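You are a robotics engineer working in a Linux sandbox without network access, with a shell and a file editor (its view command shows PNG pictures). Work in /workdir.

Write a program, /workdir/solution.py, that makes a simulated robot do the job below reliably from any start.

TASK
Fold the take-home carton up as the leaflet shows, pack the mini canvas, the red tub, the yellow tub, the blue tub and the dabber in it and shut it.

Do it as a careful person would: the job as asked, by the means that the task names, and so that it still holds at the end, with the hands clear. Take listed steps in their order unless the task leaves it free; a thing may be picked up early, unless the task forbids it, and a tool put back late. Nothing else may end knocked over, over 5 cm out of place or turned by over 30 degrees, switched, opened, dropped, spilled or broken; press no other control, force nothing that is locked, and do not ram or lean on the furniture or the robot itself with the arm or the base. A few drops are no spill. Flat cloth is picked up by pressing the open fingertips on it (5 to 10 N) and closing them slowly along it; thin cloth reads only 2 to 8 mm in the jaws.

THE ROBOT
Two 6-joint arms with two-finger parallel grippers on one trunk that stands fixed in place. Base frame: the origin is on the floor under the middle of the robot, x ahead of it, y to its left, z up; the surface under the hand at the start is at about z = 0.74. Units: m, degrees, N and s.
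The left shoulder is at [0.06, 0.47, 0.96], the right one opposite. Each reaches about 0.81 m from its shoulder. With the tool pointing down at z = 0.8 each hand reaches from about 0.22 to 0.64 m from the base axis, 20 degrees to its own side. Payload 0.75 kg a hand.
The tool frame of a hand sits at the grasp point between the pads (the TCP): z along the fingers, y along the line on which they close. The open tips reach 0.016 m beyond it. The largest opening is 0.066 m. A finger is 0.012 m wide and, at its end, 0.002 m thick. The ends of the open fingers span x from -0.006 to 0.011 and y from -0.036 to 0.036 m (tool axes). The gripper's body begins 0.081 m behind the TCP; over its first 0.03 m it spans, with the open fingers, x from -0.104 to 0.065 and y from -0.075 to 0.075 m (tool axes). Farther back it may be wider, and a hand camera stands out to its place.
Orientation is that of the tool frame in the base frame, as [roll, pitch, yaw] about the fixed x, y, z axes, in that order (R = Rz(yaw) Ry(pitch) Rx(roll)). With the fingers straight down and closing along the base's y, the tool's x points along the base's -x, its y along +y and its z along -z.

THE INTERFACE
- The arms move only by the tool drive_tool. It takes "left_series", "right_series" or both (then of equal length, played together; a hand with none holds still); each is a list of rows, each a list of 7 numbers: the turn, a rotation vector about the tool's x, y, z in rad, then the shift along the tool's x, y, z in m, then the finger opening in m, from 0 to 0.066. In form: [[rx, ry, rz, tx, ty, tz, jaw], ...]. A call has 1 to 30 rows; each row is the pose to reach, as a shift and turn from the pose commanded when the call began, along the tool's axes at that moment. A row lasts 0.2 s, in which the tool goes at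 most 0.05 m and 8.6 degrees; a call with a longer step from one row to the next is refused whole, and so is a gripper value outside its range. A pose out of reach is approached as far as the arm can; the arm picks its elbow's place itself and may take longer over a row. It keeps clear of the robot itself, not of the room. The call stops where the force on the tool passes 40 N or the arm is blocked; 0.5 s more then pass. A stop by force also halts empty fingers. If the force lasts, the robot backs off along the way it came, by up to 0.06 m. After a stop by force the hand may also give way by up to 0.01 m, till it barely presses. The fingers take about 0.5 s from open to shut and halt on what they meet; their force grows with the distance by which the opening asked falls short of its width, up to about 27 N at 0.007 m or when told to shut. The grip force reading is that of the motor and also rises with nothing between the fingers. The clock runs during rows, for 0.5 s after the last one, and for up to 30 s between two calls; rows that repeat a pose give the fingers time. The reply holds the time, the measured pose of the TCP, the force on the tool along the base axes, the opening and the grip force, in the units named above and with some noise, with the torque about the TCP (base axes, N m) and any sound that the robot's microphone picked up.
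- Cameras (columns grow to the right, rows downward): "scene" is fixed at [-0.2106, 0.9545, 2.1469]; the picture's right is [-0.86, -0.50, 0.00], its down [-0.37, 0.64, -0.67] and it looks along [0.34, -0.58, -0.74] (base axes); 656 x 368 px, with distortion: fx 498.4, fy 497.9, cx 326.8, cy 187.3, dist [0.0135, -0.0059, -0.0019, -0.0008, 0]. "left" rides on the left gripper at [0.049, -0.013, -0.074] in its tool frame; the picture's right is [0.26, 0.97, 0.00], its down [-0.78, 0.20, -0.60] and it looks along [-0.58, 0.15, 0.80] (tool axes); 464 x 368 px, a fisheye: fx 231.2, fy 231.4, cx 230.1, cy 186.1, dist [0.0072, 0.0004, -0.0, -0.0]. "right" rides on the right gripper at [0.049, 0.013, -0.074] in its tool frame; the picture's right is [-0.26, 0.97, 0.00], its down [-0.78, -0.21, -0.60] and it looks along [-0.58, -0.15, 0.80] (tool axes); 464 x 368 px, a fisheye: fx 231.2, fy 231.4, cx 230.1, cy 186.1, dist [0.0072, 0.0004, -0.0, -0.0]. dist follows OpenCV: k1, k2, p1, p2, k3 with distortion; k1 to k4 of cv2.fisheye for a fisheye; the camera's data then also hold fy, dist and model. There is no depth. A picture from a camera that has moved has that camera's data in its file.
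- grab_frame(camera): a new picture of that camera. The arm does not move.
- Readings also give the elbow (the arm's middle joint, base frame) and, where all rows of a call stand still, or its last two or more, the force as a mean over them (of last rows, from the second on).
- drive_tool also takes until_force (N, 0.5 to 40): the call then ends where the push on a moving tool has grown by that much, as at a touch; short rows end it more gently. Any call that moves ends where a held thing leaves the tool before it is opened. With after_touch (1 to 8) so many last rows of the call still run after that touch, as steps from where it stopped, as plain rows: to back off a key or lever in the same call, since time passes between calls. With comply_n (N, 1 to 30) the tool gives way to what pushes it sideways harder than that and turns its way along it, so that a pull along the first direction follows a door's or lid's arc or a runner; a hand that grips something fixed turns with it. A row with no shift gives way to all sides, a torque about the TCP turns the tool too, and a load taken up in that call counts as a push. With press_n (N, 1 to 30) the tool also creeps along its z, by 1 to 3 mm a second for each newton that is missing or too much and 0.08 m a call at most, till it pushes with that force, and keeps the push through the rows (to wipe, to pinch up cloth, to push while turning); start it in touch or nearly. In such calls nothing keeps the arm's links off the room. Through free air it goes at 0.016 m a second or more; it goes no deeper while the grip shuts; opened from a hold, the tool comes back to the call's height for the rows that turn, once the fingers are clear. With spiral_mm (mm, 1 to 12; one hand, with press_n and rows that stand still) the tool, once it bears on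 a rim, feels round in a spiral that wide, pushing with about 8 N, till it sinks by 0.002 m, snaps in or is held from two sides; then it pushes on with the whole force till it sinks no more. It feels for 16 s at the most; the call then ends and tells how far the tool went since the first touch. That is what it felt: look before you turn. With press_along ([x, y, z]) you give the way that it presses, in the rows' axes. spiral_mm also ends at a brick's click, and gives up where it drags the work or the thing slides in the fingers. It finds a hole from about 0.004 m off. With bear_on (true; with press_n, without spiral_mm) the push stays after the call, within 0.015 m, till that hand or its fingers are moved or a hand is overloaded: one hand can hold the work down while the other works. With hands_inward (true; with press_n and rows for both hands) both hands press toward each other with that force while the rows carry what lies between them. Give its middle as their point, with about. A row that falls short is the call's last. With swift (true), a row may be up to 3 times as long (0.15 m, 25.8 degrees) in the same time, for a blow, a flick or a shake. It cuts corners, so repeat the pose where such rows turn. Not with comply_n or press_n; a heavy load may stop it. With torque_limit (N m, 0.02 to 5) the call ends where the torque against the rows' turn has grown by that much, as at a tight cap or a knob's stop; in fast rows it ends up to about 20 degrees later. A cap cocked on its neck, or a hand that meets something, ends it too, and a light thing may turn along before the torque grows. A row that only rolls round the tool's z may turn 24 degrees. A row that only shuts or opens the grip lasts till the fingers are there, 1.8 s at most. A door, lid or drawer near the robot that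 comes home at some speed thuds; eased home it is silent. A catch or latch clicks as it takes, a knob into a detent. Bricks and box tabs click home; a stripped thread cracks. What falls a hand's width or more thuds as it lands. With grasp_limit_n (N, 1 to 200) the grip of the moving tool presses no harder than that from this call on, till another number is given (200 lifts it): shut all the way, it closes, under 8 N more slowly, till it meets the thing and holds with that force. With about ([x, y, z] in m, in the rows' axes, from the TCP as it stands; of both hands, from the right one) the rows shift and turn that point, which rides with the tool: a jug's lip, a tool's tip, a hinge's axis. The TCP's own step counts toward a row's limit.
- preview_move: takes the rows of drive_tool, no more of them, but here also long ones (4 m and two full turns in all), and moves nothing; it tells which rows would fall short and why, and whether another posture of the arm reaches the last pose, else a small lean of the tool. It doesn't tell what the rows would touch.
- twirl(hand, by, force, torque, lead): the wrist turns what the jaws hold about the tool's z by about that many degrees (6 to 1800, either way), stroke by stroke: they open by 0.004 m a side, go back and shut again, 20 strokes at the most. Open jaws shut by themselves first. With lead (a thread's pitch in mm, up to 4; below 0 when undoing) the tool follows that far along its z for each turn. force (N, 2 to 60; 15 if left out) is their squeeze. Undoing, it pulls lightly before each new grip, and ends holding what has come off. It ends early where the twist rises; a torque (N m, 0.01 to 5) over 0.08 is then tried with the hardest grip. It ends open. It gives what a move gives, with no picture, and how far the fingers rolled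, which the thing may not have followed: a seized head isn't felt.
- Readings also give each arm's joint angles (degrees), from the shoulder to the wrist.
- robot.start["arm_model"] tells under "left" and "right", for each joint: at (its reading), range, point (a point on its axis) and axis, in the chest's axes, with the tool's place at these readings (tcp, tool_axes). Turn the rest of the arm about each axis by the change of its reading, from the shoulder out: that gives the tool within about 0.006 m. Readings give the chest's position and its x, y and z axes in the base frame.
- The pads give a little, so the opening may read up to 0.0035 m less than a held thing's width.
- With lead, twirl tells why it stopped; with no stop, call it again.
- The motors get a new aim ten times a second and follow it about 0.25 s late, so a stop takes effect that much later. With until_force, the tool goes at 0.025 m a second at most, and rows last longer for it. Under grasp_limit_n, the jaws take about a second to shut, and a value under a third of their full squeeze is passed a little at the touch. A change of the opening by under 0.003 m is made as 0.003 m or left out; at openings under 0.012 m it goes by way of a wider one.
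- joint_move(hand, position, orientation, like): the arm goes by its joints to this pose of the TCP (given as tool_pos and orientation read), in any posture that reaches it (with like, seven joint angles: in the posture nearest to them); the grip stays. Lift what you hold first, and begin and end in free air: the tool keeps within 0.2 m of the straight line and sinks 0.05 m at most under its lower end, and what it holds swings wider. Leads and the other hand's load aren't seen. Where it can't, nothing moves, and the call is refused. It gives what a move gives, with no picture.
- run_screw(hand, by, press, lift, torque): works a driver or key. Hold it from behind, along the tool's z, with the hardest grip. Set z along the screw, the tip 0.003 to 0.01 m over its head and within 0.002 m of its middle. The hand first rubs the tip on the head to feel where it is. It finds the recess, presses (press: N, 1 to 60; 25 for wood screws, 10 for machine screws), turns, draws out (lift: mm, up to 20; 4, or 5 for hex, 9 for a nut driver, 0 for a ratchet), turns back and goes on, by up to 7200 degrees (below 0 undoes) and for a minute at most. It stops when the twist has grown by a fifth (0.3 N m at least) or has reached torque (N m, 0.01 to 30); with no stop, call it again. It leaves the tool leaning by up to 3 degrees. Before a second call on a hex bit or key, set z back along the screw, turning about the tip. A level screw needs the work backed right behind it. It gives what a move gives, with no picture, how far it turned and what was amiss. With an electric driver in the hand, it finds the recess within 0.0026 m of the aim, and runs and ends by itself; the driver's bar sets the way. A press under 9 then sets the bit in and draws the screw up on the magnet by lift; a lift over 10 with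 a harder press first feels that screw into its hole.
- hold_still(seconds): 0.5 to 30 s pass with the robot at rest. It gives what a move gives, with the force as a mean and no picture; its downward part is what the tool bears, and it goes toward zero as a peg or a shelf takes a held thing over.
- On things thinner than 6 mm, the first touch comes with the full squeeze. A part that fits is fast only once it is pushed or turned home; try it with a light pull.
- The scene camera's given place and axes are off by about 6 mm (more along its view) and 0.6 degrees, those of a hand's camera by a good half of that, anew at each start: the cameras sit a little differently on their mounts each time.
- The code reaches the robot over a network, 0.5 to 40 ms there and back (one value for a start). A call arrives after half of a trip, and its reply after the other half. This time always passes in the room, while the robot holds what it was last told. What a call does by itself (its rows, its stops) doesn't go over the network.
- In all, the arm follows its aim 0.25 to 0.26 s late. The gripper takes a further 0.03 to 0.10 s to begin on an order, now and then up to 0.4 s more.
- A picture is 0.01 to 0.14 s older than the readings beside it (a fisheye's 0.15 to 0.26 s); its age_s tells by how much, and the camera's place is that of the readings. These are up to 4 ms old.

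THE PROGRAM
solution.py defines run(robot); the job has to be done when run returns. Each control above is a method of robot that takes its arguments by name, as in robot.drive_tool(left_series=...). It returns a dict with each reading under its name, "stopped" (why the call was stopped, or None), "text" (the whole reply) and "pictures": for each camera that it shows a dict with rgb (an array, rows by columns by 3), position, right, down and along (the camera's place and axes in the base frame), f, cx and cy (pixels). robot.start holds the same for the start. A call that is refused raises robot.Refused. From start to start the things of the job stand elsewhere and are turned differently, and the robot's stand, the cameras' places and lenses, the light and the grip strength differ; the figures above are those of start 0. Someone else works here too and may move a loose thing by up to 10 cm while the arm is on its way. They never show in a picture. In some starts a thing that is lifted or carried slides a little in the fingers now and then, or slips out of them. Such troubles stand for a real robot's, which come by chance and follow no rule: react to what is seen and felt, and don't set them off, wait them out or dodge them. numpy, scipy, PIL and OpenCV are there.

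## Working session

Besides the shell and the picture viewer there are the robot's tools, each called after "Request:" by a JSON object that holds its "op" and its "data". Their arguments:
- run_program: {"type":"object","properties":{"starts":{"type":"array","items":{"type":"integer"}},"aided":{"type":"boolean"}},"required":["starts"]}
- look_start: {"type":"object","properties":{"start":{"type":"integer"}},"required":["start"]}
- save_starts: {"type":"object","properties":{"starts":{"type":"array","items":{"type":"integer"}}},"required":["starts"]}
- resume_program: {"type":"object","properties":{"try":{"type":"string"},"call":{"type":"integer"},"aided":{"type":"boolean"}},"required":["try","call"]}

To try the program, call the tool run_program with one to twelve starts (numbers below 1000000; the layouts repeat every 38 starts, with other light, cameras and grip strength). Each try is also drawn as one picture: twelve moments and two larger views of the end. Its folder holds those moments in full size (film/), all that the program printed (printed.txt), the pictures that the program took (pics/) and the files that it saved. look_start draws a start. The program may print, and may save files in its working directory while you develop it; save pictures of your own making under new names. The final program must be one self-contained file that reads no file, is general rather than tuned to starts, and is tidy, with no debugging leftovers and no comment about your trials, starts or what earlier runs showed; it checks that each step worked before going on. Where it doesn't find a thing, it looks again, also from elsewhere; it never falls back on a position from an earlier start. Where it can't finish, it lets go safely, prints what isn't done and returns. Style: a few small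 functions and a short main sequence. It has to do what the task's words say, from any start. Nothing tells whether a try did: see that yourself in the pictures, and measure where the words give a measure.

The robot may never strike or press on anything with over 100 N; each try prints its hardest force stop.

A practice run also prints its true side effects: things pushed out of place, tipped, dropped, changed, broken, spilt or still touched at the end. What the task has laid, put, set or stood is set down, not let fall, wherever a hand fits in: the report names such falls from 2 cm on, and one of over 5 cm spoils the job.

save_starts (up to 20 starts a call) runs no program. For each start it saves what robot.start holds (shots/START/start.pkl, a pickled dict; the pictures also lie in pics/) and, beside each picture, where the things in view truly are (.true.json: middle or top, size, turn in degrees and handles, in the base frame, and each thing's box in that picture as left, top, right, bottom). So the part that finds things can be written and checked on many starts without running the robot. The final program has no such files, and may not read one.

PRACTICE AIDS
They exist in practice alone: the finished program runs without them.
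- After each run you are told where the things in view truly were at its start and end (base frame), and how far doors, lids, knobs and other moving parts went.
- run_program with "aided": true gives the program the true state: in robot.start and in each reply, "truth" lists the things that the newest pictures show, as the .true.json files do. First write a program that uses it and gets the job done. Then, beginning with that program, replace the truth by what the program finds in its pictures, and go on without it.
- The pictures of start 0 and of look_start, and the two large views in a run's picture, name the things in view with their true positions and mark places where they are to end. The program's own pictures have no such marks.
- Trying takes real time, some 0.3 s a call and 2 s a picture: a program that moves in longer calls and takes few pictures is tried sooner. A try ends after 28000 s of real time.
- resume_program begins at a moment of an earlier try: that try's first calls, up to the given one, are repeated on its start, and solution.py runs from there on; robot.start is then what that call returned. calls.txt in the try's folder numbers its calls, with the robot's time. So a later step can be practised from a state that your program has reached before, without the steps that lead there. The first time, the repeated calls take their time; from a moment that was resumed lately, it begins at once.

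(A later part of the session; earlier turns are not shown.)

Request:
{"op": "run_program", "data": {"starts": [76,78,79,80,84,88,90,91,81,89,121,124], "aided": true}}

```text
start 76: the program ran to its end; ended at 897 s after 688 calls; force stops 1, the hardest at 40 N; side effects: none; picture: runs/057_start76/film.png
truly, at the start (base frame, m): take-home carton middle [0.484, -0.184, 0.741], turned 19.0 degrees; mini canvas middle [0.512, -0.541, 0.754], turned -134.0 degrees; take-home carton inside top [0.483, -0.182, 0.743], turned 19.0 degrees; red tub middle [0.449, 0.401, 0.756], turned -155.0 degrees; yellow tub middle [0.479, 0.336, 0.756], turned -115.0 degrees; blue tub middle [0.51, 0.27, 0.756], turned -75.0 degrees; dabber middle [0.433, -0.458, 0.754], turned -44.0 degrees; take-home carton left side middle [0.374, -0.221, 0.741], turned to 0.0 degrees (shut 90.0, open 0.0); take-home carton left front ear middle [0.413, -0.337, 0.741], turned to -0.0 degrees (shut 90.0, open 0.0); take-home carton front wall middle [0.522, -0.298, 0.741], turned to -0.0 degrees (shut 90.0, open 0.0); take-home carton wall top middle [0.531, -0.324, 0.741], turned to -0.0 degrees (shut 90.0, open 0.0); take-home carton inner wall middle [0.539, -0.35, 0.741], turned to 0.0 degrees (shut 90.0, open 0.0); take-home carton left back ear middle [0.336, -0.107, 0.741], turned to 0.0 degrees (shut 90.0, open 0.0); take-home carton left lid wing middle [0.307, 0.01, 0.741], turned to 0.0 degrees (shut 90.0, open 0.0); take-home carton back wall middle [0.445, -0.069, 0.741], turned to -0.0 degrees (shut 90.0, open 0.0); take-home carton lid middle [0.408, 0.04, 0.741], turned to 0.0 degrees (shut 90.0, open 0.0)
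truly, at the end (base frame, m): take-home carton inside top [0.374, -0.082, 0.743], turned 3.0 degrees; take-home carton wall top middle [0.379, -0.177, 0.79], turned to 81.7 degrees (shut 90.0, open 0.0); take-home carton front wall middle [0.38, -0.181, 0.766], turned to 89.5 degrees (shut 90.0, open 0.0); take-home carton inner wall middle [0.379, -0.174, 0.767], turned to 97.3 degrees (shut 90.0, open 0.0); take-home carton lid flap middle [0.379, -0.169, 0.763], turned to 85.2 degrees (shut 90.0, open 0.0); tub board middle [0.49, 0.332, 0.749], turned -155.0 degrees; canvas board middle [0.467, -0.5, 0.749], turned -133.0 degrees; take-home carton left side middle [0.283, -0.09, 0.766], turned to 91.1 degrees (shut 90.0, open 0.0); take-home carton left lid wing middle [0.288, -0.085, 0.767], turned to 94.7 degrees (shut 90.0, open 0.0); take-home carton lid middle [0.373, -0.077, 0.786], turned to 94.5 degrees (shut 90.0, open 0.0); take-home carton right side middle [0.465, -0.078, 0.766], turned to 89.6 degrees (shut 90.0, open 0.0); take-home carton back wall middle [0.368, 0.013, 0.766], turned to 87.5 degrees (shut 90.0, open 0.0)
truly, parts that move: take-home carton left side turns from 90 (shut) to 0 (open) degrees: 0 at the start, 0 to 142.2 on the way, 91.1 at the end; take-home carton left front ear turns from 90 (shut) to 0 (open) degrees: -0 at the start, -16.6 to 138.4 on the way, 89.6 at the end; take-home carton front wall turns from 90 (shut) to 0 (open) degrees: -0 at the start, -0 to 91.3 on the way, 89.5 at the end; take-home carton wall top turns from 90 (shut) to 0 (open) degrees: -0 at the start, -0 to 100.2 on the way, 81.7 at the end; take-home carton inner wall turns from 90 (shut) to 0 (open) degrees: 0 at the start, -1.4 to 102 on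 the way, 97.3 at the end; take-home carton left back ear turns from 90 (shut) to 0 (open) degrees: 0 at the start, -16.6 to 172 on the way, 89.5 at the end; take-home carton left lid wing turns from 90 (shut) to 0 (open) degrees: 0 at the start, 0 to 172 on the way, 94.7 at the end; take-home carton back wall turns from 90 (shut) to 0 (open) degrees: -0 at the start, -0.6 to 91 on the way, 87.5 at the end

start 78: the program ran to its end; ended at 880 s after 695 calls; force stops 0; side effects: none; picture: runs/057_start78/film.png
truly, at the start (base frame, m): take-home carton middle [0.442, -0.051, 0.741], turned -16.0 degrees; mini canvas middle [0.51, -0.366, 0.754], turned 70.0 degrees; take-home carton inside top [0.443, -0.049, 0.743], turned -16.0 degrees; red tub middle [0.523, 0.503, 0.756], turned 144.0 degrees; yellow tub middle [0.481, 0.445, 0.756], turned -176.0 degrees; blue tub middle [0.438, 0.387, 0.756], turned -136.0 degrees; dabber middle [0.617, -0.409, 0.754], turned 160.0 degrees; take-home carton left lid wing middle [0.406, 0.208, 0.741], turned to 0.0 degrees (shut 90.0, open 0.0); take-home carton lid middle [0.507, 0.177, 0.741], turned to 0.0 degrees (shut 90.0, open 0.0); take-home carton lid flap middle [0.537, 0.283, 0.741], turned to 0.0 degrees (shut 90.0, open 0.0); take-home carton left front ear middle [0.298, -0.137, 0.741], turned to -0.0 degrees (shut 90.0, open 0.0); take-home carton front wall middle [0.409, -0.167, 0.741], turned to -0.0 degrees (shut 90.0, open 0.0); take-home carton left back ear middle [0.364, 0.096, 0.741], turned to 0.0 degrees (shut 90.0, open 0.0); take-home carton wall top middle [0.402, -0.193, 0.741], turned to -0.0 degrees (shut 90.0, open 0.0); take-home carton left side middle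 [0.331, -0.019, 0.741], turned to 0.0 degrees (shut 90.0, open 0.0); tub board middle [0.482, 0.434, 0.749], turned 144.0 degrees
truly, at the end (base frame, m): take-home carton inside top [0.382, -0.092, 0.743], turned 5.0 degrees; take-home carton wall top middle [0.39, -0.186, 0.79], turned to 83.4 degrees (shut 90.0, open 0.0); take-home carton front wall middle [0.39, -0.19, 0.766], turned to 89.4 degrees (shut 90.0, open 0.0); take-home carton inner wall middle [0.39, -0.183, 0.767], turned to 95.7 degrees (shut 90.0, open 0.0); tub board middle [0.482, 0.434, 0.749], turned 143.0 degrees; take-home carton left side middle [0.291, -0.101, 0.766], turned to 89.6 degrees (shut 90.0, open 0.0); take-home carton left lid wing middle [0.297, -0.096, 0.767], turned to 95.1 degrees (shut 90.0, open 0.0); take-home carton lid middle [0.382, -0.086, 0.786], turned to 94.4 degrees (shut 90.0, open 0.0); canvas board middle [0.566, -0.386, 0.749], turned 70.0 degrees; take-home carton right side middle [0.474, -0.085, 0.766], turned to 89.5 degrees (shut 90.0, open 0.0); take-home carton left back ear middle [0.31, -0.006, 0.766], turned to 89.8 degrees (shut 90.0, open 0.0); take-home carton back wall middle [0.374, 0.004, 0.766], turned to 87.7 degrees (shut 90.0, open 0.0)
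truly, parts that move: take-home carton left lid wing turns from 90 (shut) to 0 (open) degrees: 0 at the start, 0 to 172 on the way, 95.1 at the end; take-home carton lid turns from 90 (shut) to 0 (open) degrees: 0 at the start, -2 to 94.4 on the way, 94.4 at the end; take-home carton lid flap turns from 90 (shut) to 0 (open) degrees: 0 at the start, 0 to 120.4 on the way, 85.4 at the end; take-home carton left front ear turns from 90 (shut) to 0 (open) degrees: -0 at the start, -14.8 to 138.1 on the way, 89.6 at the end; take-home carton front wall turns from 90 (shut) to 0 (open) degrees: -0 at the start, -0 to 92.6 on the way, 89.4 at the end; take-home carton left back ear turns from 90 (shut) to 0 (open) degrees: 0 at the start, -14.8 to 172 on the way, 89.8 at the end; take-home carton wall top turns from 90 (shut) to 0 (open) degrees: -0 at the start, -1.6 to 108.2 on the way, 83.4 at the end; take-home carton left side turns from 90 (shut) to 0 (open) degrees: 0 at the start, 0 to 141.6 on the way, 89.6 at the end

start 79: the program ran to its end; ended at 1363 s after 1065 calls; force stops 4, the hardest at 46 N; side effects: none; picture: runs/057_start79/film.png
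truly, at the start (base frame, m): take-home carton middle [0.48, -0.109, 0.741], turned -6.0 degrees; mini canvas middle [0.686, -0.398, 0.754], turned -26.0 degrees; take-home carton inside top [0.48, -0.108, 0.743], turned -6.0 degrees; red tub middle [0.441, 0.325, 0.756], turned -79.0 degrees; yellow tub middle [0.511, 0.338, 0.756], turned -39.0 degrees; blue tub middle [0.582, 0.352, 0.756], turned 1.0 degrees; dabber middle [0.632, -0.499, 0.754], turned 64.0 degrees; take-home carton left side middle [0.365, -0.097, 0.741], turned to -0.0 degrees (shut 90.0, open 0.0); take-home carton left front ear middle [0.351, -0.218, 0.741], turned to -0.0 degrees (shut 90.0, open 0.0); take-home carton left back ear middle [0.378, 0.023, 0.741], turned to 0.0 degrees (shut 90.0, open 0.0); take-home carton front wall middle [0.466, -0.229, 0.741], turned to -0.0 degrees (shut 90.0, open 0.0); take-home carton wall top middle [0.463, -0.257, 0.741], turned to -0.0 degrees (shut 90.0, open 0.0); take-home carton inner wall middle [0.46, -0.283, 0.741], turned to 0.0 degrees (shut 90.0, open 0.0); take-home carton back wall middle [0.493, 0.011, 0.741], turned to -0.0 degrees (shut 90.0, open 0.0); take-home carton left lid wing middle [0.401, 0.14, 0.741], turned to 0.0 degrees (shut 90.0, open 0.0); take-home carton right side middle [0.595, -0.122, 0.741], turned to 0.0 degrees (shut 90.0, open 0.0)
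truly, at the end (base frame, m): take-home carton wall top middle [0.412, -0.281, 0.789], turned to 94.7 degrees (shut 90.0, open 0.0); take-home carton left front ear middle [0.352, -0.267, 0.766], turned to 89.6 degrees (shut 90.0, open 0.0); take-home carton front wall middle [0.412, -0.284, 0.766], turned to 89.4 degrees (shut 90.0, open 0.0); take-home carton inner wall middle [0.413, -0.277, 0.765], turned to 84.4 degrees (shut 90.0, open 0.0); take-home carton lid flap middle [0.414, -0.273, 0.763], turned to 85.1 degrees (shut 90.0, open 0.0); take-home carton left side middle [0.343, -0.17, 0.766], turned to 89.9 degrees (shut 90.0, open 0.0); take-home carton left lid wing middle [0.35, -0.167, 0.767], turned to 94.9 degrees (shut 90.0, open 0.0); take-home carton lid middle [0.434, -0.183, 0.786], turned to 94.5 degrees (shut 90.0, open 0.0); take-home carton right side middle [0.522, -0.209, 0.766], turned to 89.8 degrees (shut 90.0, open 0.0); tub board middle [0.517, 0.354, 0.749], turned -82.0 degrees; take-home carton left back ear middle [0.389, -0.084, 0.765], turned to 89.4 degrees (shut 90.0, open 0.0); take-home carton back wall middle [0.453, -0.094, 0.766], turned to 87.5 degrees (shut 90.0, open 0.0); canvas board middle [0.655, -0.453, 0.749], turned -27.0 degrees
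truly, parts that move: take-home carton left side turns from 90 (shut) to 0 (open) degrees: -0 at the start, -1.6 to 141.9 on the way, 89.9 at the end; take-home carton left front ear turns from 90 (shut) to 0 (open) degrees: -0 at the start, -15.9 to 140.3 on the way, 89.6 at the end; take-home carton left back ear turns from 90 (shut) to 0 (open) degrees: 0 at the start, -15.9 to 172 on the way, 89.4 at the end; take-home carton front wall turns from 90 (shut) to 0 (open) degrees: -0 at the start, -0 to 93.5 on the way, 89.4 at the end; take-home carton wall top turns from 90 (shut) to 0 (open) degrees: -0 at the start, -0 to 109.2 on the way, 94.7 at the end; take-home carton inner wall turns from 90 (shut) to 0 (open) degrees: 0 at the start, -1.2 to 99.7 on the way, 84.4 at the end; take-home carton back wall turns from 90 (shut) to 0 (open) degrees: -0 at the start, -0.5 to 90.8 on the way, 87.5 at the end; take-home carton left lid wing turns from 90 (shut) to 0 (open) degrees: 0 at the start, 0 to 172 on the way, 94.9 at the end

start 80: the program ran to its end; ended at 1015 s after 802 calls; force stops 0; side effects: none; picture: runs/057_start80/film.png
truly, at the start (base frame, m): take-home carton middle [0.394, -0.141, 0.741], turned -16.0 degrees; mini canvas middle [0.539, -0.444, 0.754], turned -99.0 degrees; take-home carton inside top [0.394, -0.139, 0.743], turned -16.0 degrees; red tub middle [0.461, 0.34, 0.756], turned 54.0 degrees; yellow tub middle [0.403, 0.383, 0.756], turned 94.0 degrees; blue tub middle [0.345, 0.425, 0.756], turned 134.0 degrees; dabber middle [0.426, -0.421, 0.754], turned -9.0 degrees; take-home carton front wall middle [0.361, -0.257, 0.741], turned to -0.0 degrees (shut 90.0, open 0.0); take-home carton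 left lid wing middle [0.358, 0.119, 0.741], turned to 0.0 degrees (shut 90.0, open 0.0); take-home carton wall top middle [0.353, -0.283, 0.741], turned to -0.0 degrees (shut 90.0, open 0.0); take-home carton inner wall middle [0.346, -0.309, 0.741], turned to 0.0 degrees (shut 90.0, open 0.0); take-home carton left front ear middle [0.249, -0.227, 0.741], turned to -0.0 degrees (shut 90.0, open 0.0); take-home carton left back ear middle [0.316, 0.007, 0.741], turned to 0.0 degrees (shut 90.0, open 0.0); take-home carton left side middle [0.283, -0.109, 0.741], turned to 0.0 degrees (shut 90.0, open 0.0); take-home carton lid middle [0.459, 0.087, 0.741], turned to 0.0 degrees (shut 90.0, open 0.0); take-home carton right front ear middle [0.471, -0.29, 0.741], turned to -0.0 degrees (shut 90.0, open 0.0)
truly, at the end (base frame, m): take-home carton middle [0.365, -0.083, 0.741], turned 0.0 degrees; take-home carton inside top [0.365, -0.081, 0.743], turned 0.0 degrees; tub board middle [0.392, 0.381, 0.749], turned 54.0 degrees; take-home carton wall top middle [0.366, -0.176, 0.79], turned to 81.2 degrees (shut 90.0, open 0.0); take-home carton front wall middle [0.366, -0.179, 0.766], turned to 89.5 degrees (shut 90.0, open 0.0); take-home carton inner wall middle [0.366, -0.172, 0.767], turned to 97.9 degrees (shut 90.0, open 0.0); canvas board middle [0.479, -0.435, 0.749], turned -99.0 degrees; take-home carton lid middle [0.365, -0.076, 0.786], turned to 94.5 degrees (shut 90.0, open 0.0); take-home carton left side middle [0.273, -0.083, 0.766], turned to 89.6 degrees (shut 90.0, open 0.0); take-home carton left lid wing middle [0.28, -0.079, 0.767], turned to 95.6 degrees (shut 90.0, open 0.0); take-home carton right side middle [0.456, -0.082, 0.766],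 turned to 89.6 degrees (shut 90.0, open 0.0); take-home carton back wall middle [0.364, 0.015, 0.766], turned to 87.5 degrees (shut 90.0, open 0.0); take-home carton left back ear middle [0.299, 0.01, 0.766], turned to 89.6 degrees (shut 90.0, open 0.0)
truly, parts that move: take-home carton front wall turns from 90 (shut) to 0 (open) degrees: -0 at the start, -0.1 to 92.8 on the way, 89.5 at the end; take-home carton left lid wing turns from 90 (shut) to 0 (open) degrees: 0 at the start, 0 to 172 on the way, 95.6 at the end; take-home carton wall top turns from 90 (shut) to 0 (open) degrees: -0 at the start, -0 to 100 on the way, 81.2 at the end; take-home carton inner wall turns from 90 (shut) to 0 (open) degrees: 0 at the start, -5 to 101.8 on the way, 97.9 at the end; take-home carton left front ear turns from 90 (shut) to 0 (open) degrees: -0 at the start, -14.8 to 136.4 on the way, 89.6 at the end; take-home carton left back ear turns from 90 (shut) to 0 (open) degrees: 0 at the start, -14.8 to 172 on the way, 89.6 at the end; take-home carton left side turns from 90 (shut) to 0 (open) degrees: 0 at the start, 0 to 141.6 on the way, 89.6 at the end; take-home carton lid turns from 90 (shut) to 0 (open) degrees: 0 at the start, -0.9 to 94.6 on the way, 94.5 at the end

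start 84: the program ran to its end; ended at 881 s after 706 calls; force stops 0; side effects: none; picture: runs/057_start84/film.png
truly, at the start (base frame, m): take-home carton middle [0.376, -0.053, 0.741], turned -5.0 degrees; mini canvas middle [0.491, -0.358, 0.754], turned 94.0 degrees; take-home carton inside top [0.376, -0.051, 0.743], turned -5.0 degrees; red tub middle [0.341, 0.435, 0.756], turned -110.0 degrees; yellow tub middle [0.408, 0.411, 0.756], turned -70.0 degrees; blue tub middle [0.476, 0.386, 0.756], turned -30.0 degrees; dabber middle [0.606, -0.355, 0.754], turned -176.0 degrees; take-home carton front wall middle [0.366, -0.173, 0.741], turned to -0.0 degrees (shut 90.0, open 0.0); take-home carton wall top middle [0.364, -0.201, 0.741], turned to -0.0 degrees (shut 90.0, open 0.0); take-home carton inner wall middle [0.362, -0.227, 0.741], turned to 0.0 degrees (shut 90.0, open 0.0); take-home carton right front ear middle [0.481, -0.185, 0.741], turned to -0.0 degrees (shut 90.0, open 0.0); take-home carton left front ear middle [0.251, -0.165, 0.741], turned to -0.0 degrees (shut 90.0, open 0.0); take-home carton right side middle [0.492, -0.063, 0.741], turned to 0.0 degrees (shut 90.0, open 0.0); take-home carton left side middle [0.261, -0.043, 0.741], turned to -0.0 degrees (shut 90.0, open 0.0); take-home carton back wall middle [0.386, 0.067, 0.741], turned to -0.0 degrees (shut 90.0, open 0.0); take-home carton left lid wing middle [0.291, 0.194, 0.741], turned to 0.0 degrees (shut 90.0, open 0.0)
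truly, at the end (base frame, m): take-home carton middle [0.383, -0.086, 0.741], turned 1.0 degrees; take-home carton inside top [0.383, -0.085, 0.743], turned 1.0 degrees; take-home carton wall top middle [0.384, -0.18, 0.79], turned to 82.2 degrees (shut 90.0, open 0.0); tub board middle [0.419, 0.415, 0.749], turned -110.0 degrees; take-home carton left front ear middle [0.322, -0.18, 0.766], turned to 89.6 degrees (shut 90.0, open 0.0); take-home carton front wall middle [0.384, -0.183, 0.766], turned to 89.5 degrees (shut 90.0, open 0.0); take-home carton inner wall middle [0.384, -0.176, 0.767], turned to 96.8 degrees (shut 90.0, open 0.0); canvas board middle [0.551, -0.354, 0.749], turned 94.0 degrees; take-home carton lid middle [0.383, -0.079, 0.786], turned to 94.5 degrees (shut 90.0, open 0.0); take-home carton left side middle [0.291, -0.087, 0.766], turned to 89.6 degrees (shut 90.0, open 0.0); take-home carton left lid wing middle [0.297, -0.083, 0.767], turned to 94.3 degrees (shut 90.0, open 0.0); take-home carton right side middle [0.475, -0.086, 0.766], turned to 89.6 degrees (shut 90.0, open 0.0); take-home carton back wall middle [0.382, 0.011, 0.766], turned to 87.6 degrees (shut 90.0, open 0.0); take-home carton left back ear middle [0.318, 0.006, 0.766], turned to 89.8 degrees (shut 90.0, open 0.0)
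truly, parts that move: take-home carton front wall turns from 90 (shut) to 0 (open) degrees: -0 at the start, -0 to 92.2 on the way, 89.5 at the end; take-home carton wall top turns from 90 (shut) to 0 (open) degrees: -0 at the start, -0 to 102 on the way, 82.2 at the end; take-home carton inner wall turns from 90 (shut) to 0 (open) degrees: 0 at the start, 0 to 101.4 on the way, 96.8 at the end; take-home carton right front ear turns from 90 (shut) to 0 (open) degrees: -0 at the start, -9.1 to 136.6 on the way, 89.6 at the end; take-home carton left front ear turns from 90 (shut) to 0 (open) degrees: -0 at the start, -15.9 to 137.8 on the way, 89.6 at the end; take-home carton right side turns from 90 (shut) to 0 (open) degrees: 0 at the start, 0 to 138.9 on the way, 89.6 at the end; take-home carton left side turns from 90 (shut) to 0 (open) degrees: -0 at the start, -0 to 141.9 on the way, 89.6 at the end; take-home carton back wall turns from 90 (shut) to 0 (open) degrees: -0 at the start, -0.3 to 90.8 on the way, 87.6 at the end

start 88: the program ran to its end; ended at 829 s after 671 calls; force stops 0; side effects: none; picture: runs/057_start88/film.png
truly, at the start (base frame, m): take-home carton middle [0.402, -0.095, 0.741], turned 15.0 degrees; mini canvas middle [0.394, -0.395, 0.754], turned 9.0 degrees; take-home carton inside top [0.401, -0.093, 0.743], turned 15.0 degrees; red tub middle [0.346, 0.372, 0.756], turned -106.0 degrees; yellow tub middle [0.415, 0.352, 0.756], turned -66.0 degrees; blue tub middle [0.484, 0.333, 0.756], turned -26.0 degrees; dabber middle [0.407, -0.509, 0.754], turned 99.0 degrees; take-home carton front wall middle [0.432, -0.212, 0.741], turned to -0.0 degrees (shut 90.0, open 0.0); take-home carton left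 front ear middle [0.321, -0.243, 0.741], turned to -0.0 degrees (shut 90.0, open 0.0); take-home carton wall top middle [0.439, -0.238, 0.741], turned to -0.0 degrees (shut 90.0, open 0.0); take-home carton left side middle [0.29, -0.124, 0.741], turned to 0.0 degrees (shut 90.0, open 0.0); take-home carton inner wall middle [0.446, -0.264, 0.741], turned to 0.0 degrees (shut 90.0, open 0.0); take-home carton right front ear middle [0.544, -0.184, 0.741], turned to -0.0 degrees (shut 90.0, open 0.0); take-home carton lid middle [0.342, 0.134, 0.741], turned to -0.0 degrees (shut 90.0, open 0.0); take-home carton right side middle [0.514, -0.066, 0.741], turned to 0.0 degrees (shut 90.0, open 0.0); take-home carton lid flap middle [0.314, 0.241, 0.741], turned to 0.0 degrees (shut 90.0, open 0.0)
truly, at the end (base frame, m): take-home carton inside top [0.39, -0.078, 0.743], turned 2.0 degrees; tub board middle [0.436, 0.354, 0.749], turned -103.0 degrees; take-home carton wall top middle [0.393, -0.173, 0.79], turned to 82.9 degrees (shut 90.0, open 0.0); canvas board middle [0.403, -0.457, 0.749], turned 9.0 degrees; take-home carton front wall middle [0.393, -0.176, 0.766], turned to 89.4 degrees (shut 90.0, open 0.0); take-home carton inner wall middle [0.393, -0.169, 0.767], turned to 96.2 degrees (shut 90.0, open 0.0); take-home carton left side middle [0.299, -0.083, 0.766], turned to 89.6 degrees (shut 90.0, open 0.0); take-home carton left lid wing middle [0.305, -0.078, 0.768], turned to 94.4 degrees (shut 90.0, open 0.0); take-home carton lid middle [0.39, -0.073, 0.787], turned to 94.2 degrees (shut 90.0, open 0.0); take-home carton right side middle [0.482, -0.077, 0.766], turned to 89.6 degrees (shut 90.0, open 0.0); take-home carton back wall middle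 [0.387, 0.018, 0.766], turned to 87.5 degrees (shut 90.0, open 0.0); take-home carton left back ear middle [0.322, 0.011, 0.766], turned to 89.9 degrees (shut 90.0, open 0.0)
truly, parts that move: take-home carton front wall turns from 90 (shut) to 0 (open) degrees: -0 at the start, -0 to 93.1 on the way, 89.4 at the end; take-home carton left front ear turns from 90 (shut) to 0 (open) degrees: -0 at the start, -16.2 to 138.6 on the way, 89.6 at the end; take-home carton wall top turns from 90 (shut) to 0 (open) degrees: -0 at the start, -1.2 to 106 on the way, 82.9 at the end; take-home carton left side turns from 90 (shut) to 0 (open) degrees: 0 at the start, 0 to 142 on the way, 89.6 at the end; take-home carton inner wall turns from 90 (shut) to 0 (open) degrees: 0 at the start, -0.9 to 100 on the way, 96.2 at the end; take-home carton right front ear turns from 90 (shut) to 0 (open) degrees: -0 at the start, -5.7 to 136.5 on the way, 89.6 at the end; take-home carton lid turns from 90 (shut) to 0 (open) degrees: -0 at the start, -2 to 94.2 on the way, 94.2 at the end; take-home carton right side turns from 90 (shut) to 0 (open) degrees: 0 at the start, 0 to 137.3 on the way, 89.6 at the end

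start 90: the program ran to its end; ended at 837 s after 680 calls; force stops 0; side effects: none; picture: runs/057_start90/film.png
truly, at the start (base frame, m): take-home carton middle [0.345, -0.093, 0.741], turned 7.0 degrees; mini canvas middle [0.345, -0.439, 0.754], turned 101.0 degrees; take-home carton inside top [0.344, -0.092, 0.743], turned 7.0 degrees; red tub middle [0.287, 0.366, 0.756], turned -84.0 degrees; yellow tub middle [0.359, 0.374, 0.756], turned -44.0 degrees; blue tub middle [0.43, 0.381, 0.756], turned -4.0 degrees; dabber middle [0.459, -0.423, 0.754], turned -169.0 degrees; take-home carton front wall middle [0.36, -0.213, 0.741], turned to -0.0 degrees (shut 90.0, open 0.0); take-home carton wall top middle [0.363, -0.24, 0.741], turned to -0.0 degrees (shut 90.0, open 0.0); take-home carton inner wall middle [0.367, -0.267, 0.741], turned to 0.0 degrees (shut 90.0, open 0.0); take-home carton right front ear middle [0.475, -0.2, 0.741], turned to -0.0 degrees (shut 90.0, open 0.0); take-home carton left front ear middle [0.245, -0.229, 0.741], turned to -0.0 degrees (shut 90.0, open 0.0); take-home carton right side middle [0.459, -0.079, 0.741], turned to 0.0 degrees (shut 90.0, open 0.0); take-home carton left side middle [0.23, -0.108, 0.741], turned to 0.0 degrees (shut 90.0, open 0.0); take-home carton lid middle [0.315, 0.141, 0.741], turned to 0.0 degrees (shut 90.0, open 0.0); take-home carton lid flap middle [0.301, 0.251, 0.741], turned to 0.0 degrees (shut 90.0, open 0.0)
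truly, at the end (base frame, m): take-home carton inside top [0.405, -0.082, 0.743], turned -3.0 degrees; tub board middle [0.366, 0.382, 0.749], turned -84.0 degrees; canvas board middle [0.411, -0.427, 0.749], turned 101.0 degrees; take-home carton wall top middle [0.399, -0.177, 0.79], turned to 80.1 degrees (shut 90.0, open 0.0); take-home carton left front ear middle [0.337, -0.174, 0.766], turned to 89.6 degrees (shut 90.0, open 0.0); take-home carton front wall middle [0.399, -0.18, 0.766], turned to 89.5 degrees (shut 90.0, open 0.0); take-home carton inner wall middle [0.4, -0.173, 0.767], turned to 98.9 degrees (shut 90.0, open 0.0); take-home carton left side middle [0.313, -0.079, 0.766], turned to 89.5 degrees (shut 90.0, open 0.0); take-home carton left lid wing middle [0.32, -0.075, 0.767], turned to 95.6 degrees (shut 90.0, open 0.0); take-home carton lid middle [0.405, -0.077, 0.786], turned to 94.0 degrees (shut 90.0, open 0.0); take-home carton right side middle [0.496, -0.089, 0.766], turned to 89.5 degrees (shut 90.0, open 0.0); take-home carton left back ear middle [0.345, 0.013, 0.766], turned to 90.5 degrees (shut 90.0, open 0.0); take-home carton back wall middle [0.41, 0.013, 0.766], turned to 88.1 degrees (shut 90.0, open 0.0)
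truly, parts that move: take-home carton front wall turns from 90 (shut) to 0 (open) degrees: -0 at the start, -0 to 91.2 on the way, 89.5 at the end; take-home carton wall top turns from 90 (shut) to 0 (open) degrees: -0 at the start, -1.4 to 103.5 on the way, 80.1 at the end; take-home carton inner wall turns from 90 (shut) to 0 (open) degrees: 0 at the start, -1.3 to 109.2 on the way, 98.9 at the end; take-home carton right front ear turns from 90 (shut) to 0 (open) degrees: -0 at the start, -5.2 to 135.5 on the way, 89.6 at the end; take-home carton left front ear turns from 90 (shut) to 0 (open) degrees: -0 at the start, -12.4 to 138.3 on the way, 89.6 at the end; take-home carton right side turns from 90 (shut) to 0 (open) degrees: 0 at the start, 0 to 137 on the way, 89.5 at the end; take-home carton left side turns from 90 (shut) to 0 (open) degrees: 0 at the start, 0 to 140.5 on the way, 89.5 at the end; take-home carton lid turns from 90 (shut) to 0 (open) degrees: 0 at the start, -1.2 to 94 on the way, 94 at the end

start 91: the program ran to its end; ended at 883 s after 700 calls; force stops 0; side effects: none; picture: runs/057_start91/film.png
truly, at the start (base frame, m): take-home carton middle [0.418, -0.075, 0.741], turned 2.0 degrees; mini canvas middle [0.511, -0.337, 0.754], turned -70.0 degrees; take-home carton inside top [0.418, -0.073, 0.743], turned 2.0 degrees; red tub middle [0.462, 0.522, 0.756], turned 165.0 degrees; yellow tub middle [0.444, 0.453, 0.756], turned -155.0 degrees; blue tub middle [0.426, 0.383, 0.756], turned -115.0 degrees; dabber middle [0.401, -0.372, 0.754], turned 20.0 degrees; take-home carton left side middle [0.303, -0.08, 0.741], turned to 0.0 degrees (shut 90.0, open 0.0); take-home carton left front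 ear middle [0.308, -0.202, 0.741], turned to -0.0 degrees (shut 90.0, open 0.0); take-home carton front wall middle [0.423, -0.196, 0.741], turned to -0.0 degrees (shut 90.0, open 0.0); take-home carton left back ear middle [0.298, 0.04, 0.741], turned to 0.0 degrees (shut 90.0, open 0.0); take-home carton wall top middle [0.424, -0.223, 0.741], turned to -0.0 degrees (shut 90.0, open 0.0); take-home carton back wall middle [0.413, 0.046, 0.741], turned to -0.0 degrees (shut 90.0, open 0.0); take-home carton inner wall middle [0.425, -0.25, 0.741], turned to 0.0 degrees (shut 90.0, open 0.0); take-home carton lid flap middle [0.404, 0.272, 0.741], turned to 0.0 degrees (shut 90.0, open 0.0); take-home carton right side middle [0.534, -0.07, 0.741], turned to 0.0 degrees (shut 90.0, open 0.0)
truly, at the end (base frame, m): take-home carton middle [0.377, -0.086, 0.741], turned 1.0 degrees; take-home carton inside top [0.377, -0.085, 0.743], turned 1.0 degrees; take-home carton wall top middle [0.379, -0.18, 0.79], turned to 81.3 degrees (shut 90.0, open 0.0); take-home carton front wall middle [0.379, -0.183, 0.766], turned to 89.5 degrees (shut 90.0, open 0.0); canvas board middle [0.455, -0.359, 0.749], turned -70.0 degrees; take-home carton inner wall middle [0.379, -0.176, 0.767], turned to 97.7 degrees (shut 90.0, open 0.0); tub board middle [0.45, 0.443, 0.749], turned 165.0 degrees; take-home carton left side middle [0.285, -0.088, 0.766], turned to 89.6 degrees (shut 90.0, open 0.0); take-home carton lid middle [0.377, -0.079, 0.786], turned to 94.5 degrees (shut 90.0, open 0.0); take-home carton left lid wing middle [0.292, -0.084, 0.767], turned to 94.9 degrees (shut 90.0, open 0.0); take-home carton right side middle [0.469, -0.084, 0.766], turned to 89.6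 degrees (shut 90.0, open 0.0); take-home carton back wall middle [0.375, 0.011, 0.766], turned to 87.5 degrees (shut 90.0, open 0.0); take-home carton left back ear middle [0.31, 0.006, 0.766], turned to 89.6 degrees (shut 90.0, open 0.0)
truly, parts that move: take-home carton left side turns from 90 (shut) to 0 (open) degrees: 0 at the start, 0 to 141.9 on the way, 89.6 at the end; take-home carton left front ear turns from 90 (shut) to 0 (open) degrees: -0 at the start, -15.8 to 135.9 on the way, 89.6 at the end; take-home carton front wall turns from 90 (shut) to 0 (open) degrees: -0 at the start, -0 to 92.9 on the way, 89.5 at the end; take-home carton left back ear turns from 90 (shut) to 0 (open) degrees: 0 at the start, -15.8 to 172 on the way, 89.6 at the end; take-home carton wall top turns from 90 (shut) to 0 (open) degrees: -0 at the start, -0 to 101.8 on the way, 81.3 at the end; take-home carton back wall turns from 90 (shut) to 0 (open) degrees: -0 at the start, -1.2 to 90.8 on the way, 87.5 at the end; take-home carton inner wall turns from 90 (shut) to 0 (open) degrees: 0 at the start, 0 to 108.2 on the way, 97.7 at the end; take-home carton lid flap turns from 90 (shut) to 0 (open) degrees: 0 at the start, 0 to 120.1 on the way, 85.2 at the end

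start 81: the program ran to its end; ended at 933 s after 728 calls; force stops 0; side effects: none; picture: runs/057_start81/film.png
truly, at the start (base frame, m): take-home carton middle [0.474, -0.113, 0.741], turned 0.0 degrees; mini canvas middle [0.42, -0.383, 0.754], turned 2.0 degrees; take-home carton inside top [0.474, -0.111, 0.743], turned 0.0 degrees; red tub middle [0.386, 0.467, 0.756], turned 177.0 degrees; yellow tub middle [0.381, 0.395, 0.756], turned -143.0 degrees; blue tub middle [0.377, 0.324, 0.756], turned -103.0 degrees; dabber middle [0.42, -0.498, 0.754], turned 92.0 degrees; take-home carton left lid wing middle [0.37, 0.127, 0.741], turned to 0.0 degrees (shut 90.0, open 0.0); take-home carton left back ear middle [0.359, 0.008, 0.741], turned to 0.0 degrees (shut 90.0, open 0.0); take-home carton lid middle [0.475, 0.123, 0.741], turned to 0.0 degrees (shut 90.0, open 0.0); take-home carton lid flap middle [0.476, 0.234, 0.741], turned to 0.0 degrees (shut 90.0, open 0.0); take-home carton left side middle [0.358, -0.112, 0.741], turned to 0.0 degrees (shut 90.0, open 0.0); take-home carton back wall middle [0.475, 0.008, 0.741], turned to -0.0 degrees (shut 90.0, open 0.0); take-home carton left front ear middle [0.357, -0.235, 0.741], turned to -0.0 degrees (shut 90.0, open 0.0); tub board middle [0.389, 0.387, 0.749], turned 177.0 degrees; take-home carton right lid wing middle [0.581, 0.125, 0.741], turned to 0.0 degrees (shut 90.0, open 0.0)
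truly, at the end (base frame, m): take-home carton middle [0.386, -0.096, 0.741], turned -11.0 degrees; take-home carton inside top [0.387, -0.095, 0.743], turned -11.0 degrees; take-home carton wall top middle [0.369, -0.188, 0.79], turned to 81.1 degrees (shut 90.0, open 0.0); take-home carton front wall middle [0.368, -0.191, 0.766], turned to 89.5 degrees (shut 90.0, open 0.0); take-home carton inner wall middle [0.369, -0.184, 0.767], turned to 98.0 degrees (shut 90.0, open 0.0); canvas board middle [0.422, -0.445, 0.749], turned 3.0 degrees; take-home carton lid middle [0.388, -0.089, 0.786], turned to 94.4 degrees (shut 90.0, open 0.0); take-home carton left side middle [0.296, -0.079, 0.766], turned to 89.6 degrees (shut 90.0, open 0.0); take-home carton left lid wing middle [0.303, -0.076, 0.767], turned to 94.8 degrees (shut 90.0, open 0.0); take-home carton right side middle [0.476, -0.114, 0.766], turned to 89.6 degrees (shut 90.0, open 0.0); take-home carton left back ear middle [0.34, 0.007, 0.766], turned to 89.9 degrees (shut 90.0, open 0.0); take-home carton back wall middle [0.405, 0.0, 0.766], turned to 87.6 degrees (shut 90.0, open 0.0)
truly, parts that move: take-home carton left lid wing turns from 90 (shut) to 0 (open) degrees: 0 at the start, -0.1 to 172 on the way, 94.8 at the end; take-home carton left back ear turns from 90 (shut) to 0 (open) degrees: 0 at the start, -18.5 to 172 on the way, 89.9 at the end; take-home carton lid turns from 90 (shut) to 0 (open) degrees: 0 at the start, -1.9 to 94.4 on the way, 94.4 at the end; take-home carton lid flap turns from 90 (shut) to 0 (open) degrees: 0 at the start, 0 to 119.8 on the way, 85.3 at the end; take-home carton left side turns from 90 (shut) to 0 (open) degrees: 0 at the start, -0.2 to 142.9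 on the way, 89.6 at the end; take-home carton back wall turns from 90 (shut) to 0 (open) degrees: -0 at the start, -0.6 to 90.8 on the way, 87.6 at the end; take-home carton left front ear turns from 90 (shut) to 0 (open) degrees: -0 at the start, -18.6 to 137 on the way, 89.6 at the end; take-home carton right lid wing turns from 90 (shut) to 0 (open) degrees: 0 at the start, 0 to 172 on the way, 95.8 at the end

start 89: the program ran to its end; ended at 828 s after 669 calls; force stops 0; side effects: none; picture: runs/057_start89/film.png
truly, at the start (base frame, m): take-home carton middle [0.433, -0.133, 0.741], turned 15.0 degrees; mini canvas middle [0.462, -0.443, 0.754], turned -117.0 degrees; take-home carton inside top [0.433, -0.131, 0.743], turned 15.0 degrees; red tub middle [0.326, 0.466, 0.756], turned -173.0 degrees; yellow tub middle [0.335, 0.395, 0.756], turned -133.0 degrees; blue tub middle [0.344, 0.323, 0.756], turned -93.0 degrees; dabber middle [0.362, -0.386, 0.754], turned -27.0 degrees; take-home carton lid flap middle [0.344, 0.203, 0.741], turned to 0.0 degrees (shut 90.0, open 0.0); take-home carton lid middle [0.372, 0.096, 0.741], turned to 0.0 degrees (shut 90.0, open 0.0); take-home carton left lid wing middle [0.269, 0.072, 0.741], turned to 0.0 degrees (shut 90.0, open 0.0); take-home carton left side middle [0.321, -0.162, 0.741], turned to 0.0 degrees (shut 90.0, open 0.0); take-home carton right lid wing middle [0.474, 0.126, 0.741], turned to 0.0 degrees (shut 90.0, open 0.0); take-home carton left front ear middle [0.353, -0.281, 0.741], turned to -0.0 degrees (shut 90.0, open 0.0); take-home carton left back ear middle [0.29, -0.046, 0.741], turned to 0.0 degrees (shut 90.0, open 0.0); take-home carton back wall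 middle [0.402, -0.016, 0.741], turned to -0.0 degrees (shut 90.0, open 0.0); take-home carton front wall middle [0.464, -0.249, 0.741], turned to -0.0 degrees (shut 90.0, open 0.0)
truly, at the end (base frame, m): take-home carton middle [0.385, -0.112, 0.741], turned 1.0 degrees; take-home carton inside top [0.385, -0.11, 0.743], turned 1.0 degrees; tub board middle [0.346, 0.39, 0.749], turned -174.0 degrees; take-home carton wall top middle [0.386, -0.205, 0.79], turned to 81.4 degrees (shut 90.0, open 0.0); take-home carton front wall middle [0.387, -0.208, 0.766], turned to 89.5 degrees (shut 90.0, open 0.0); canvas board middle [0.409, -0.416, 0.749], turned -117.0 degrees; take-home carton inner wall middle [0.386, -0.201, 0.767], turned to 97.7 degrees (shut 90.0, open 0.0); take-home carton lid flap middle [0.386, -0.197, 0.763], turned to 85.2 degrees (shut 90.0, open 0.0); take-home carton lid middle [0.385, -0.105, 0.786], turned to 94.5 degrees (shut 90.0, open 0.0); take-home carton left side middle [0.293, -0.113, 0.766], turned to 89.8 degrees (shut 90.0, open 0.0); take-home carton left lid wing middle [0.299, -0.109, 0.767], turned to 94.3 degrees (shut 90.0, open 0.0); take-home carton right side middle [0.476, -0.11, 0.766], turned to 89.6 degrees (shut 90.0, open 0.0); take-home carton left back ear middle [0.318, -0.019, 0.766], turned to 89.4 degrees (shut 90.0, open 0.0); take-home carton back wall middle [0.383, -0.014, 0.766], turned to 87.5 degrees (shut 90.0, open 0.0)
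truly, parts that move: take-home carton lid flap turns from 90 (shut) to 0 (open) degrees: 0 at the start, 0 to 120.1 on the way, 85.2 at the end; take-home carton lid turns from 90 (shut) to 0 (open) degrees: 0 at the start, -2 to 94.5 on the way, 94.5 at the end; take-home carton left lid wing turns from 90 (shut) to 0 (open) degrees: 0 at the start, 0 to 172 on the way, 94.3 at the end; take-home carton left side turns from 90 (shut) to 0 (open) degrees: 0 at the start, 0 to 141.9 on the way, 89.8 at the end; take-home carton right lid wing turns from 90 (shut) to 0 (open) degrees: 0 at the start, 0 to 172 on the way, 96.2 at the end; take-home carton left front ear turns from 90 (shut) to 0 (open) degrees: -0 at the start, -15.8 to 135.5 on the way, 89.6 at the end; take-home carton left back ear turns from 90 (shut) to 0 (open) degrees: 0 at the start, -15.8 to 172 on the way, 89.4 at the end; take-home carton back wall turns from 90 (shut) to 0 (open) degrees: -0 at the start, -0.6 to 90.8 on the way, 87.5 at the end

start 121: the program ran to its end; ended at 842 s after 670 calls; force stops 0; side effects: none; picture: runs/057_start121/film.png
truly, at the start (base frame, m): take-home carton middle [0.465, -0.055, 0.741], turned 29.0 degrees; mini canvas middle [0.42, -0.318, 0.754], turned 60.0 degrees; take-home carton inside top [0.464, -0.053, 0.743], turned 29.0 degrees; red tub middle [0.566, 0.543, 0.756], turned 127.0 degrees; yellow tub middle [0.508, 0.499, 0.756], turned 167.0 degrees; blue tub middle [0.451, 0.455, 0.756], turned -153.0 degrees; dabber middle [0.518, -0.379, 0.754], turned 150.0 degrees; take-home carton left side middle [0.364, -0.111, 0.741], turned to 0.0 degrees (shut 90.0, open 0.0); take-home carton left back ear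 middle [0.305, -0.007, 0.741], turned to 0.0 degrees (shut 90.0, open 0.0); take-home carton left front ear middle [0.424, -0.218, 0.741], turned to -0.0 degrees (shut 90.0, open 0.0); take-home carton lid flap middle [0.295, 0.248, 0.741], turned to 0.0 degrees (shut 90.0, open 0.0); take-home carton back wall middle [0.406, 0.05, 0.741], turned to -0.0 degrees (shut 90.0, open 0.0); take-home carton lid middle [0.349, 0.151, 0.741], turned to -0.0 degrees (shut 90.0, open 0.0); take-home carton right lid wing middle [0.44, 0.206, 0.741], turned to 0.0 degrees (shut 90.0, open 0.0); take-home carton front wall middle [0.524, -0.16, 0.741], turned to -0.0 degrees (shut 90.0, open 0.0); take-home carton wall top middle [0.537, -0.184, 0.741], turned to -0.0 degrees (shut 90.0, open 0.0)
truly, at the end (base frame, m): take-home carton inside top [0.381, -0.091, 0.743], turned 2.0 degrees; take-home carton wall top middle [0.384, -0.186, 0.79], turned to 83.4 degrees (shut 90.0, open 0.0); take-home carton front wall middle [0.384, -0.19, 0.766], turned to 89.4 degrees (shut 90.0, open 0.0); canvas board middle [0.467, -0.353, 0.749], turned 65.0 degrees; take-home carton inner wall middle [0.384, -0.183, 0.767], turned to 95.7 degrees (shut 90.0, open 0.0); tub board middle [0.507, 0.488, 0.749], turned 127.0 degrees; take-home carton left side middle [0.289, -0.096, 0.766], turned to 89.6 degrees (shut 90.0, open 0.0); take-home carton lid middle [0.381, -0.086, 0.786], turned to 94.2 degrees (shut 90.0, open 0.0); take-home carton left lid wing middle [0.295, -0.092, 0.768], turned to 93.8 degrees (shut 90.0, open 0.0); take-home carton right side middle [0.473, -0.09, 0.766], turned to 89.6 degrees (shut 90.0, open 0.0); take-home carton back wall middle [0.378, 0.005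, 0.766], turned to 87.7 degrees (shut 90.0, open 0.0); take-home carton left back ear middle [0.313, -0.002, 0.766], turned to 90.5 degrees (shut 90.0, open 0.0)
truly, parts that move: take-home carton left side turns from 90 (shut) to 0 (open) degrees: 0 at the start, 0 to 140.6 on the way, 89.6 at the end; take-home carton left back ear turns from 90 (shut) to 0 (open) degrees: 0 at the start, -12.6 to 172 on the way, 90.5 at the end; take-home carton left front ear turns from 90 (shut) to 0 (open) degrees: -0 at the start, -12.7 to 137.2 on the way, 89.6 at the end; take-home carton lid flap turns from 90 (shut) to 0 (open) degrees: 0 at the start, 0 to 124.4 on the way, 85.6 at the end; take-home carton back wall turns from 90 (shut) to 0 (open) degrees: -0 at the start, -1.1 to 90.9 on the way, 87.7 at the end; take-home carton lid turns from 90 (shut) to 0 (open) degrees: -0 at the start, -2.1 to 94.2 on the way, 94.2 at the end; take-home carton right lid wing turns from 90 (shut) to 0 (open) degrees: 0 at the start, 0 to 172 on the way, 95.7 at the end; take-home carton front wall turns from 90 (shut) to 0 (open) degrees: -0 at the start, -0 to 94.2 on the way, 89.4 at the end

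start 124: the program ran to its end; ended at 873 s after 717 calls; force stops 1, the hardest at 40 N; side effects: none; picture: runs/057_start124/film.png
truly, at the start (base frame, m): take-home carton middle [0.393, -0.104, 0.741], turned 13.0 degrees; mini canvas middle [0.592, -0.386, 0.754], turned -63.0 degrees; take-home carton inside top [0.392, -0.102, 0.743], turned 13.0 degrees; red tub middle [0.482, 0.366, 0.756], turned -94.0 degrees; yellow tub middle [0.553, 0.362, 0.756], turned -54.0 degrees; blue tub middle [0.625, 0.357, 0.756], turned -14.0 degrees; dabber middle [0.488, -0.434, 0.754], turned 27.0 degrees; take-home carton left side middle [0.28, -0.131, 0.741], turned to 0.0 degrees (shut 90.0, open 0.0); take-home carton lid middle [0.338, 0.126, 0.741], turned to -0.0 degrees (shut 90.0, open 0.0); take-home carton lid flap middle [0.312, 0.234, 0.741], turned to 0.0 degrees (shut 90.0, open 0.0); take-home carton left lid wing middle [0.234, 0.104, 0.741], turned to 0.0 degrees (shut 90.0, open 0.0); take-home carton left front ear middle [0.309, -0.25, 0.741], turned to -0.0 degrees (shut 90.0, open 0.0); take-home carton right lid wing middle [0.44, 0.154, 0.741], turned to 0.0 degrees (shut 90.0, open 0.0); take-home carton front wall middle [0.421, -0.221, 0.741], turned to -0.0 degrees (shut 90.0, open 0.0); take-home carton left back ear middle [0.252, -0.014, 0.741], turned to 0.0 degrees (shut 90.0, open 0.0); take-home carton back wall middle [0.364, 0.014, 0.741], turned to -0.0 degrees (shut 90.0, open 0.0)
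truly, at the end (base frame, m): take-home carton inside top [0.396, -0.104, 0.743], turned 0.0 degrees; take-home carton wall top middle [0.396, -0.2, 0.79], turned to 81.9 degrees (shut 90.0, open 0.0); take-home carton left front ear middle [0.334, -0.2, 0.766], turned to 89.6 degrees (shut 90.0, open 0.0); take-home carton front wall middle [0.396, -0.203, 0.766], turned to 89.5 degrees (shut 90.0, open 0.0); take-home carton inner wall middle [0.396, -0.196, 0.767], turned to 97.2 degrees (shut 90.0, open 0.0); take-home carton left side middle [0.304, -0.106, 0.766], turned to 89.6 degrees (shut 90.0, open 0.0); take-home carton left lid wing middle [0.311, -0.102, 0.767], turned to 95.1 degrees (shut 90.0, open 0.0); take-home carton lid middle [0.396, -0.099, 0.786], turned to 94.4 degrees (shut 90.0, open 0.0); canvas board middle [0.539, -0.414, 0.749], turned -63.0 degrees; tub board middle [0.562, 0.369, 0.749], turned -94.0 degrees; take-home carton right side middle [0.488, -0.106, 0.766], turned to 89.6 degrees (shut 90.0, open 0.0); take-home carton left back ear middle [0.331, -0.013, 0.766], turned to 90.7 degrees (shut 90.0, open 0.0); take-home carton back wall middle [0.396, -0.008, 0.766], turned to 87.6 degrees (shut 90.0, open 0.0)
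truly, parts that move: take-home carton left side turns from 90 (shut) to 0 (open) degrees: 0 at the start, 0 to 142 on the way, 89.6 at the end; take-home carton lid turns from 90 (shut) to 0 (open) degrees: -0 at the start, -0.1 to 94.4 on the way, 94.4 at the end; take-home carton lid flap turns from 90 (shut) to 0 (open) degrees: 0 at the start, 0 to 121.8 on the way, 85.4 at the end; take-home carton left lid wing turns from 90 (shut) to 0 (open) degrees: 0 at the start, 0 to 172 on the way, 95.1 at the end; take-home carton left front ear turns from 90 (shut) to 0 (open) degrees: -0 at the start, -16.2 to 135.8 on the way, 89.6 at the end; take-home carton right lid wing turns from 90 (shut) to 0 (open) degrees: 0 at the start, 0 to 172 on the way, 95.5 at the end; take-home carton front wall turns from 90 (shut) to 0 (open) degrees: -0 at the start, -0 to 92.7 on the way, 89.5 at the end; take-home carton left back ear turns from 90 (shut) to 0 (open) degrees: 0 at the start, -16.1 to 172 on the way, 90.7 at the end
```

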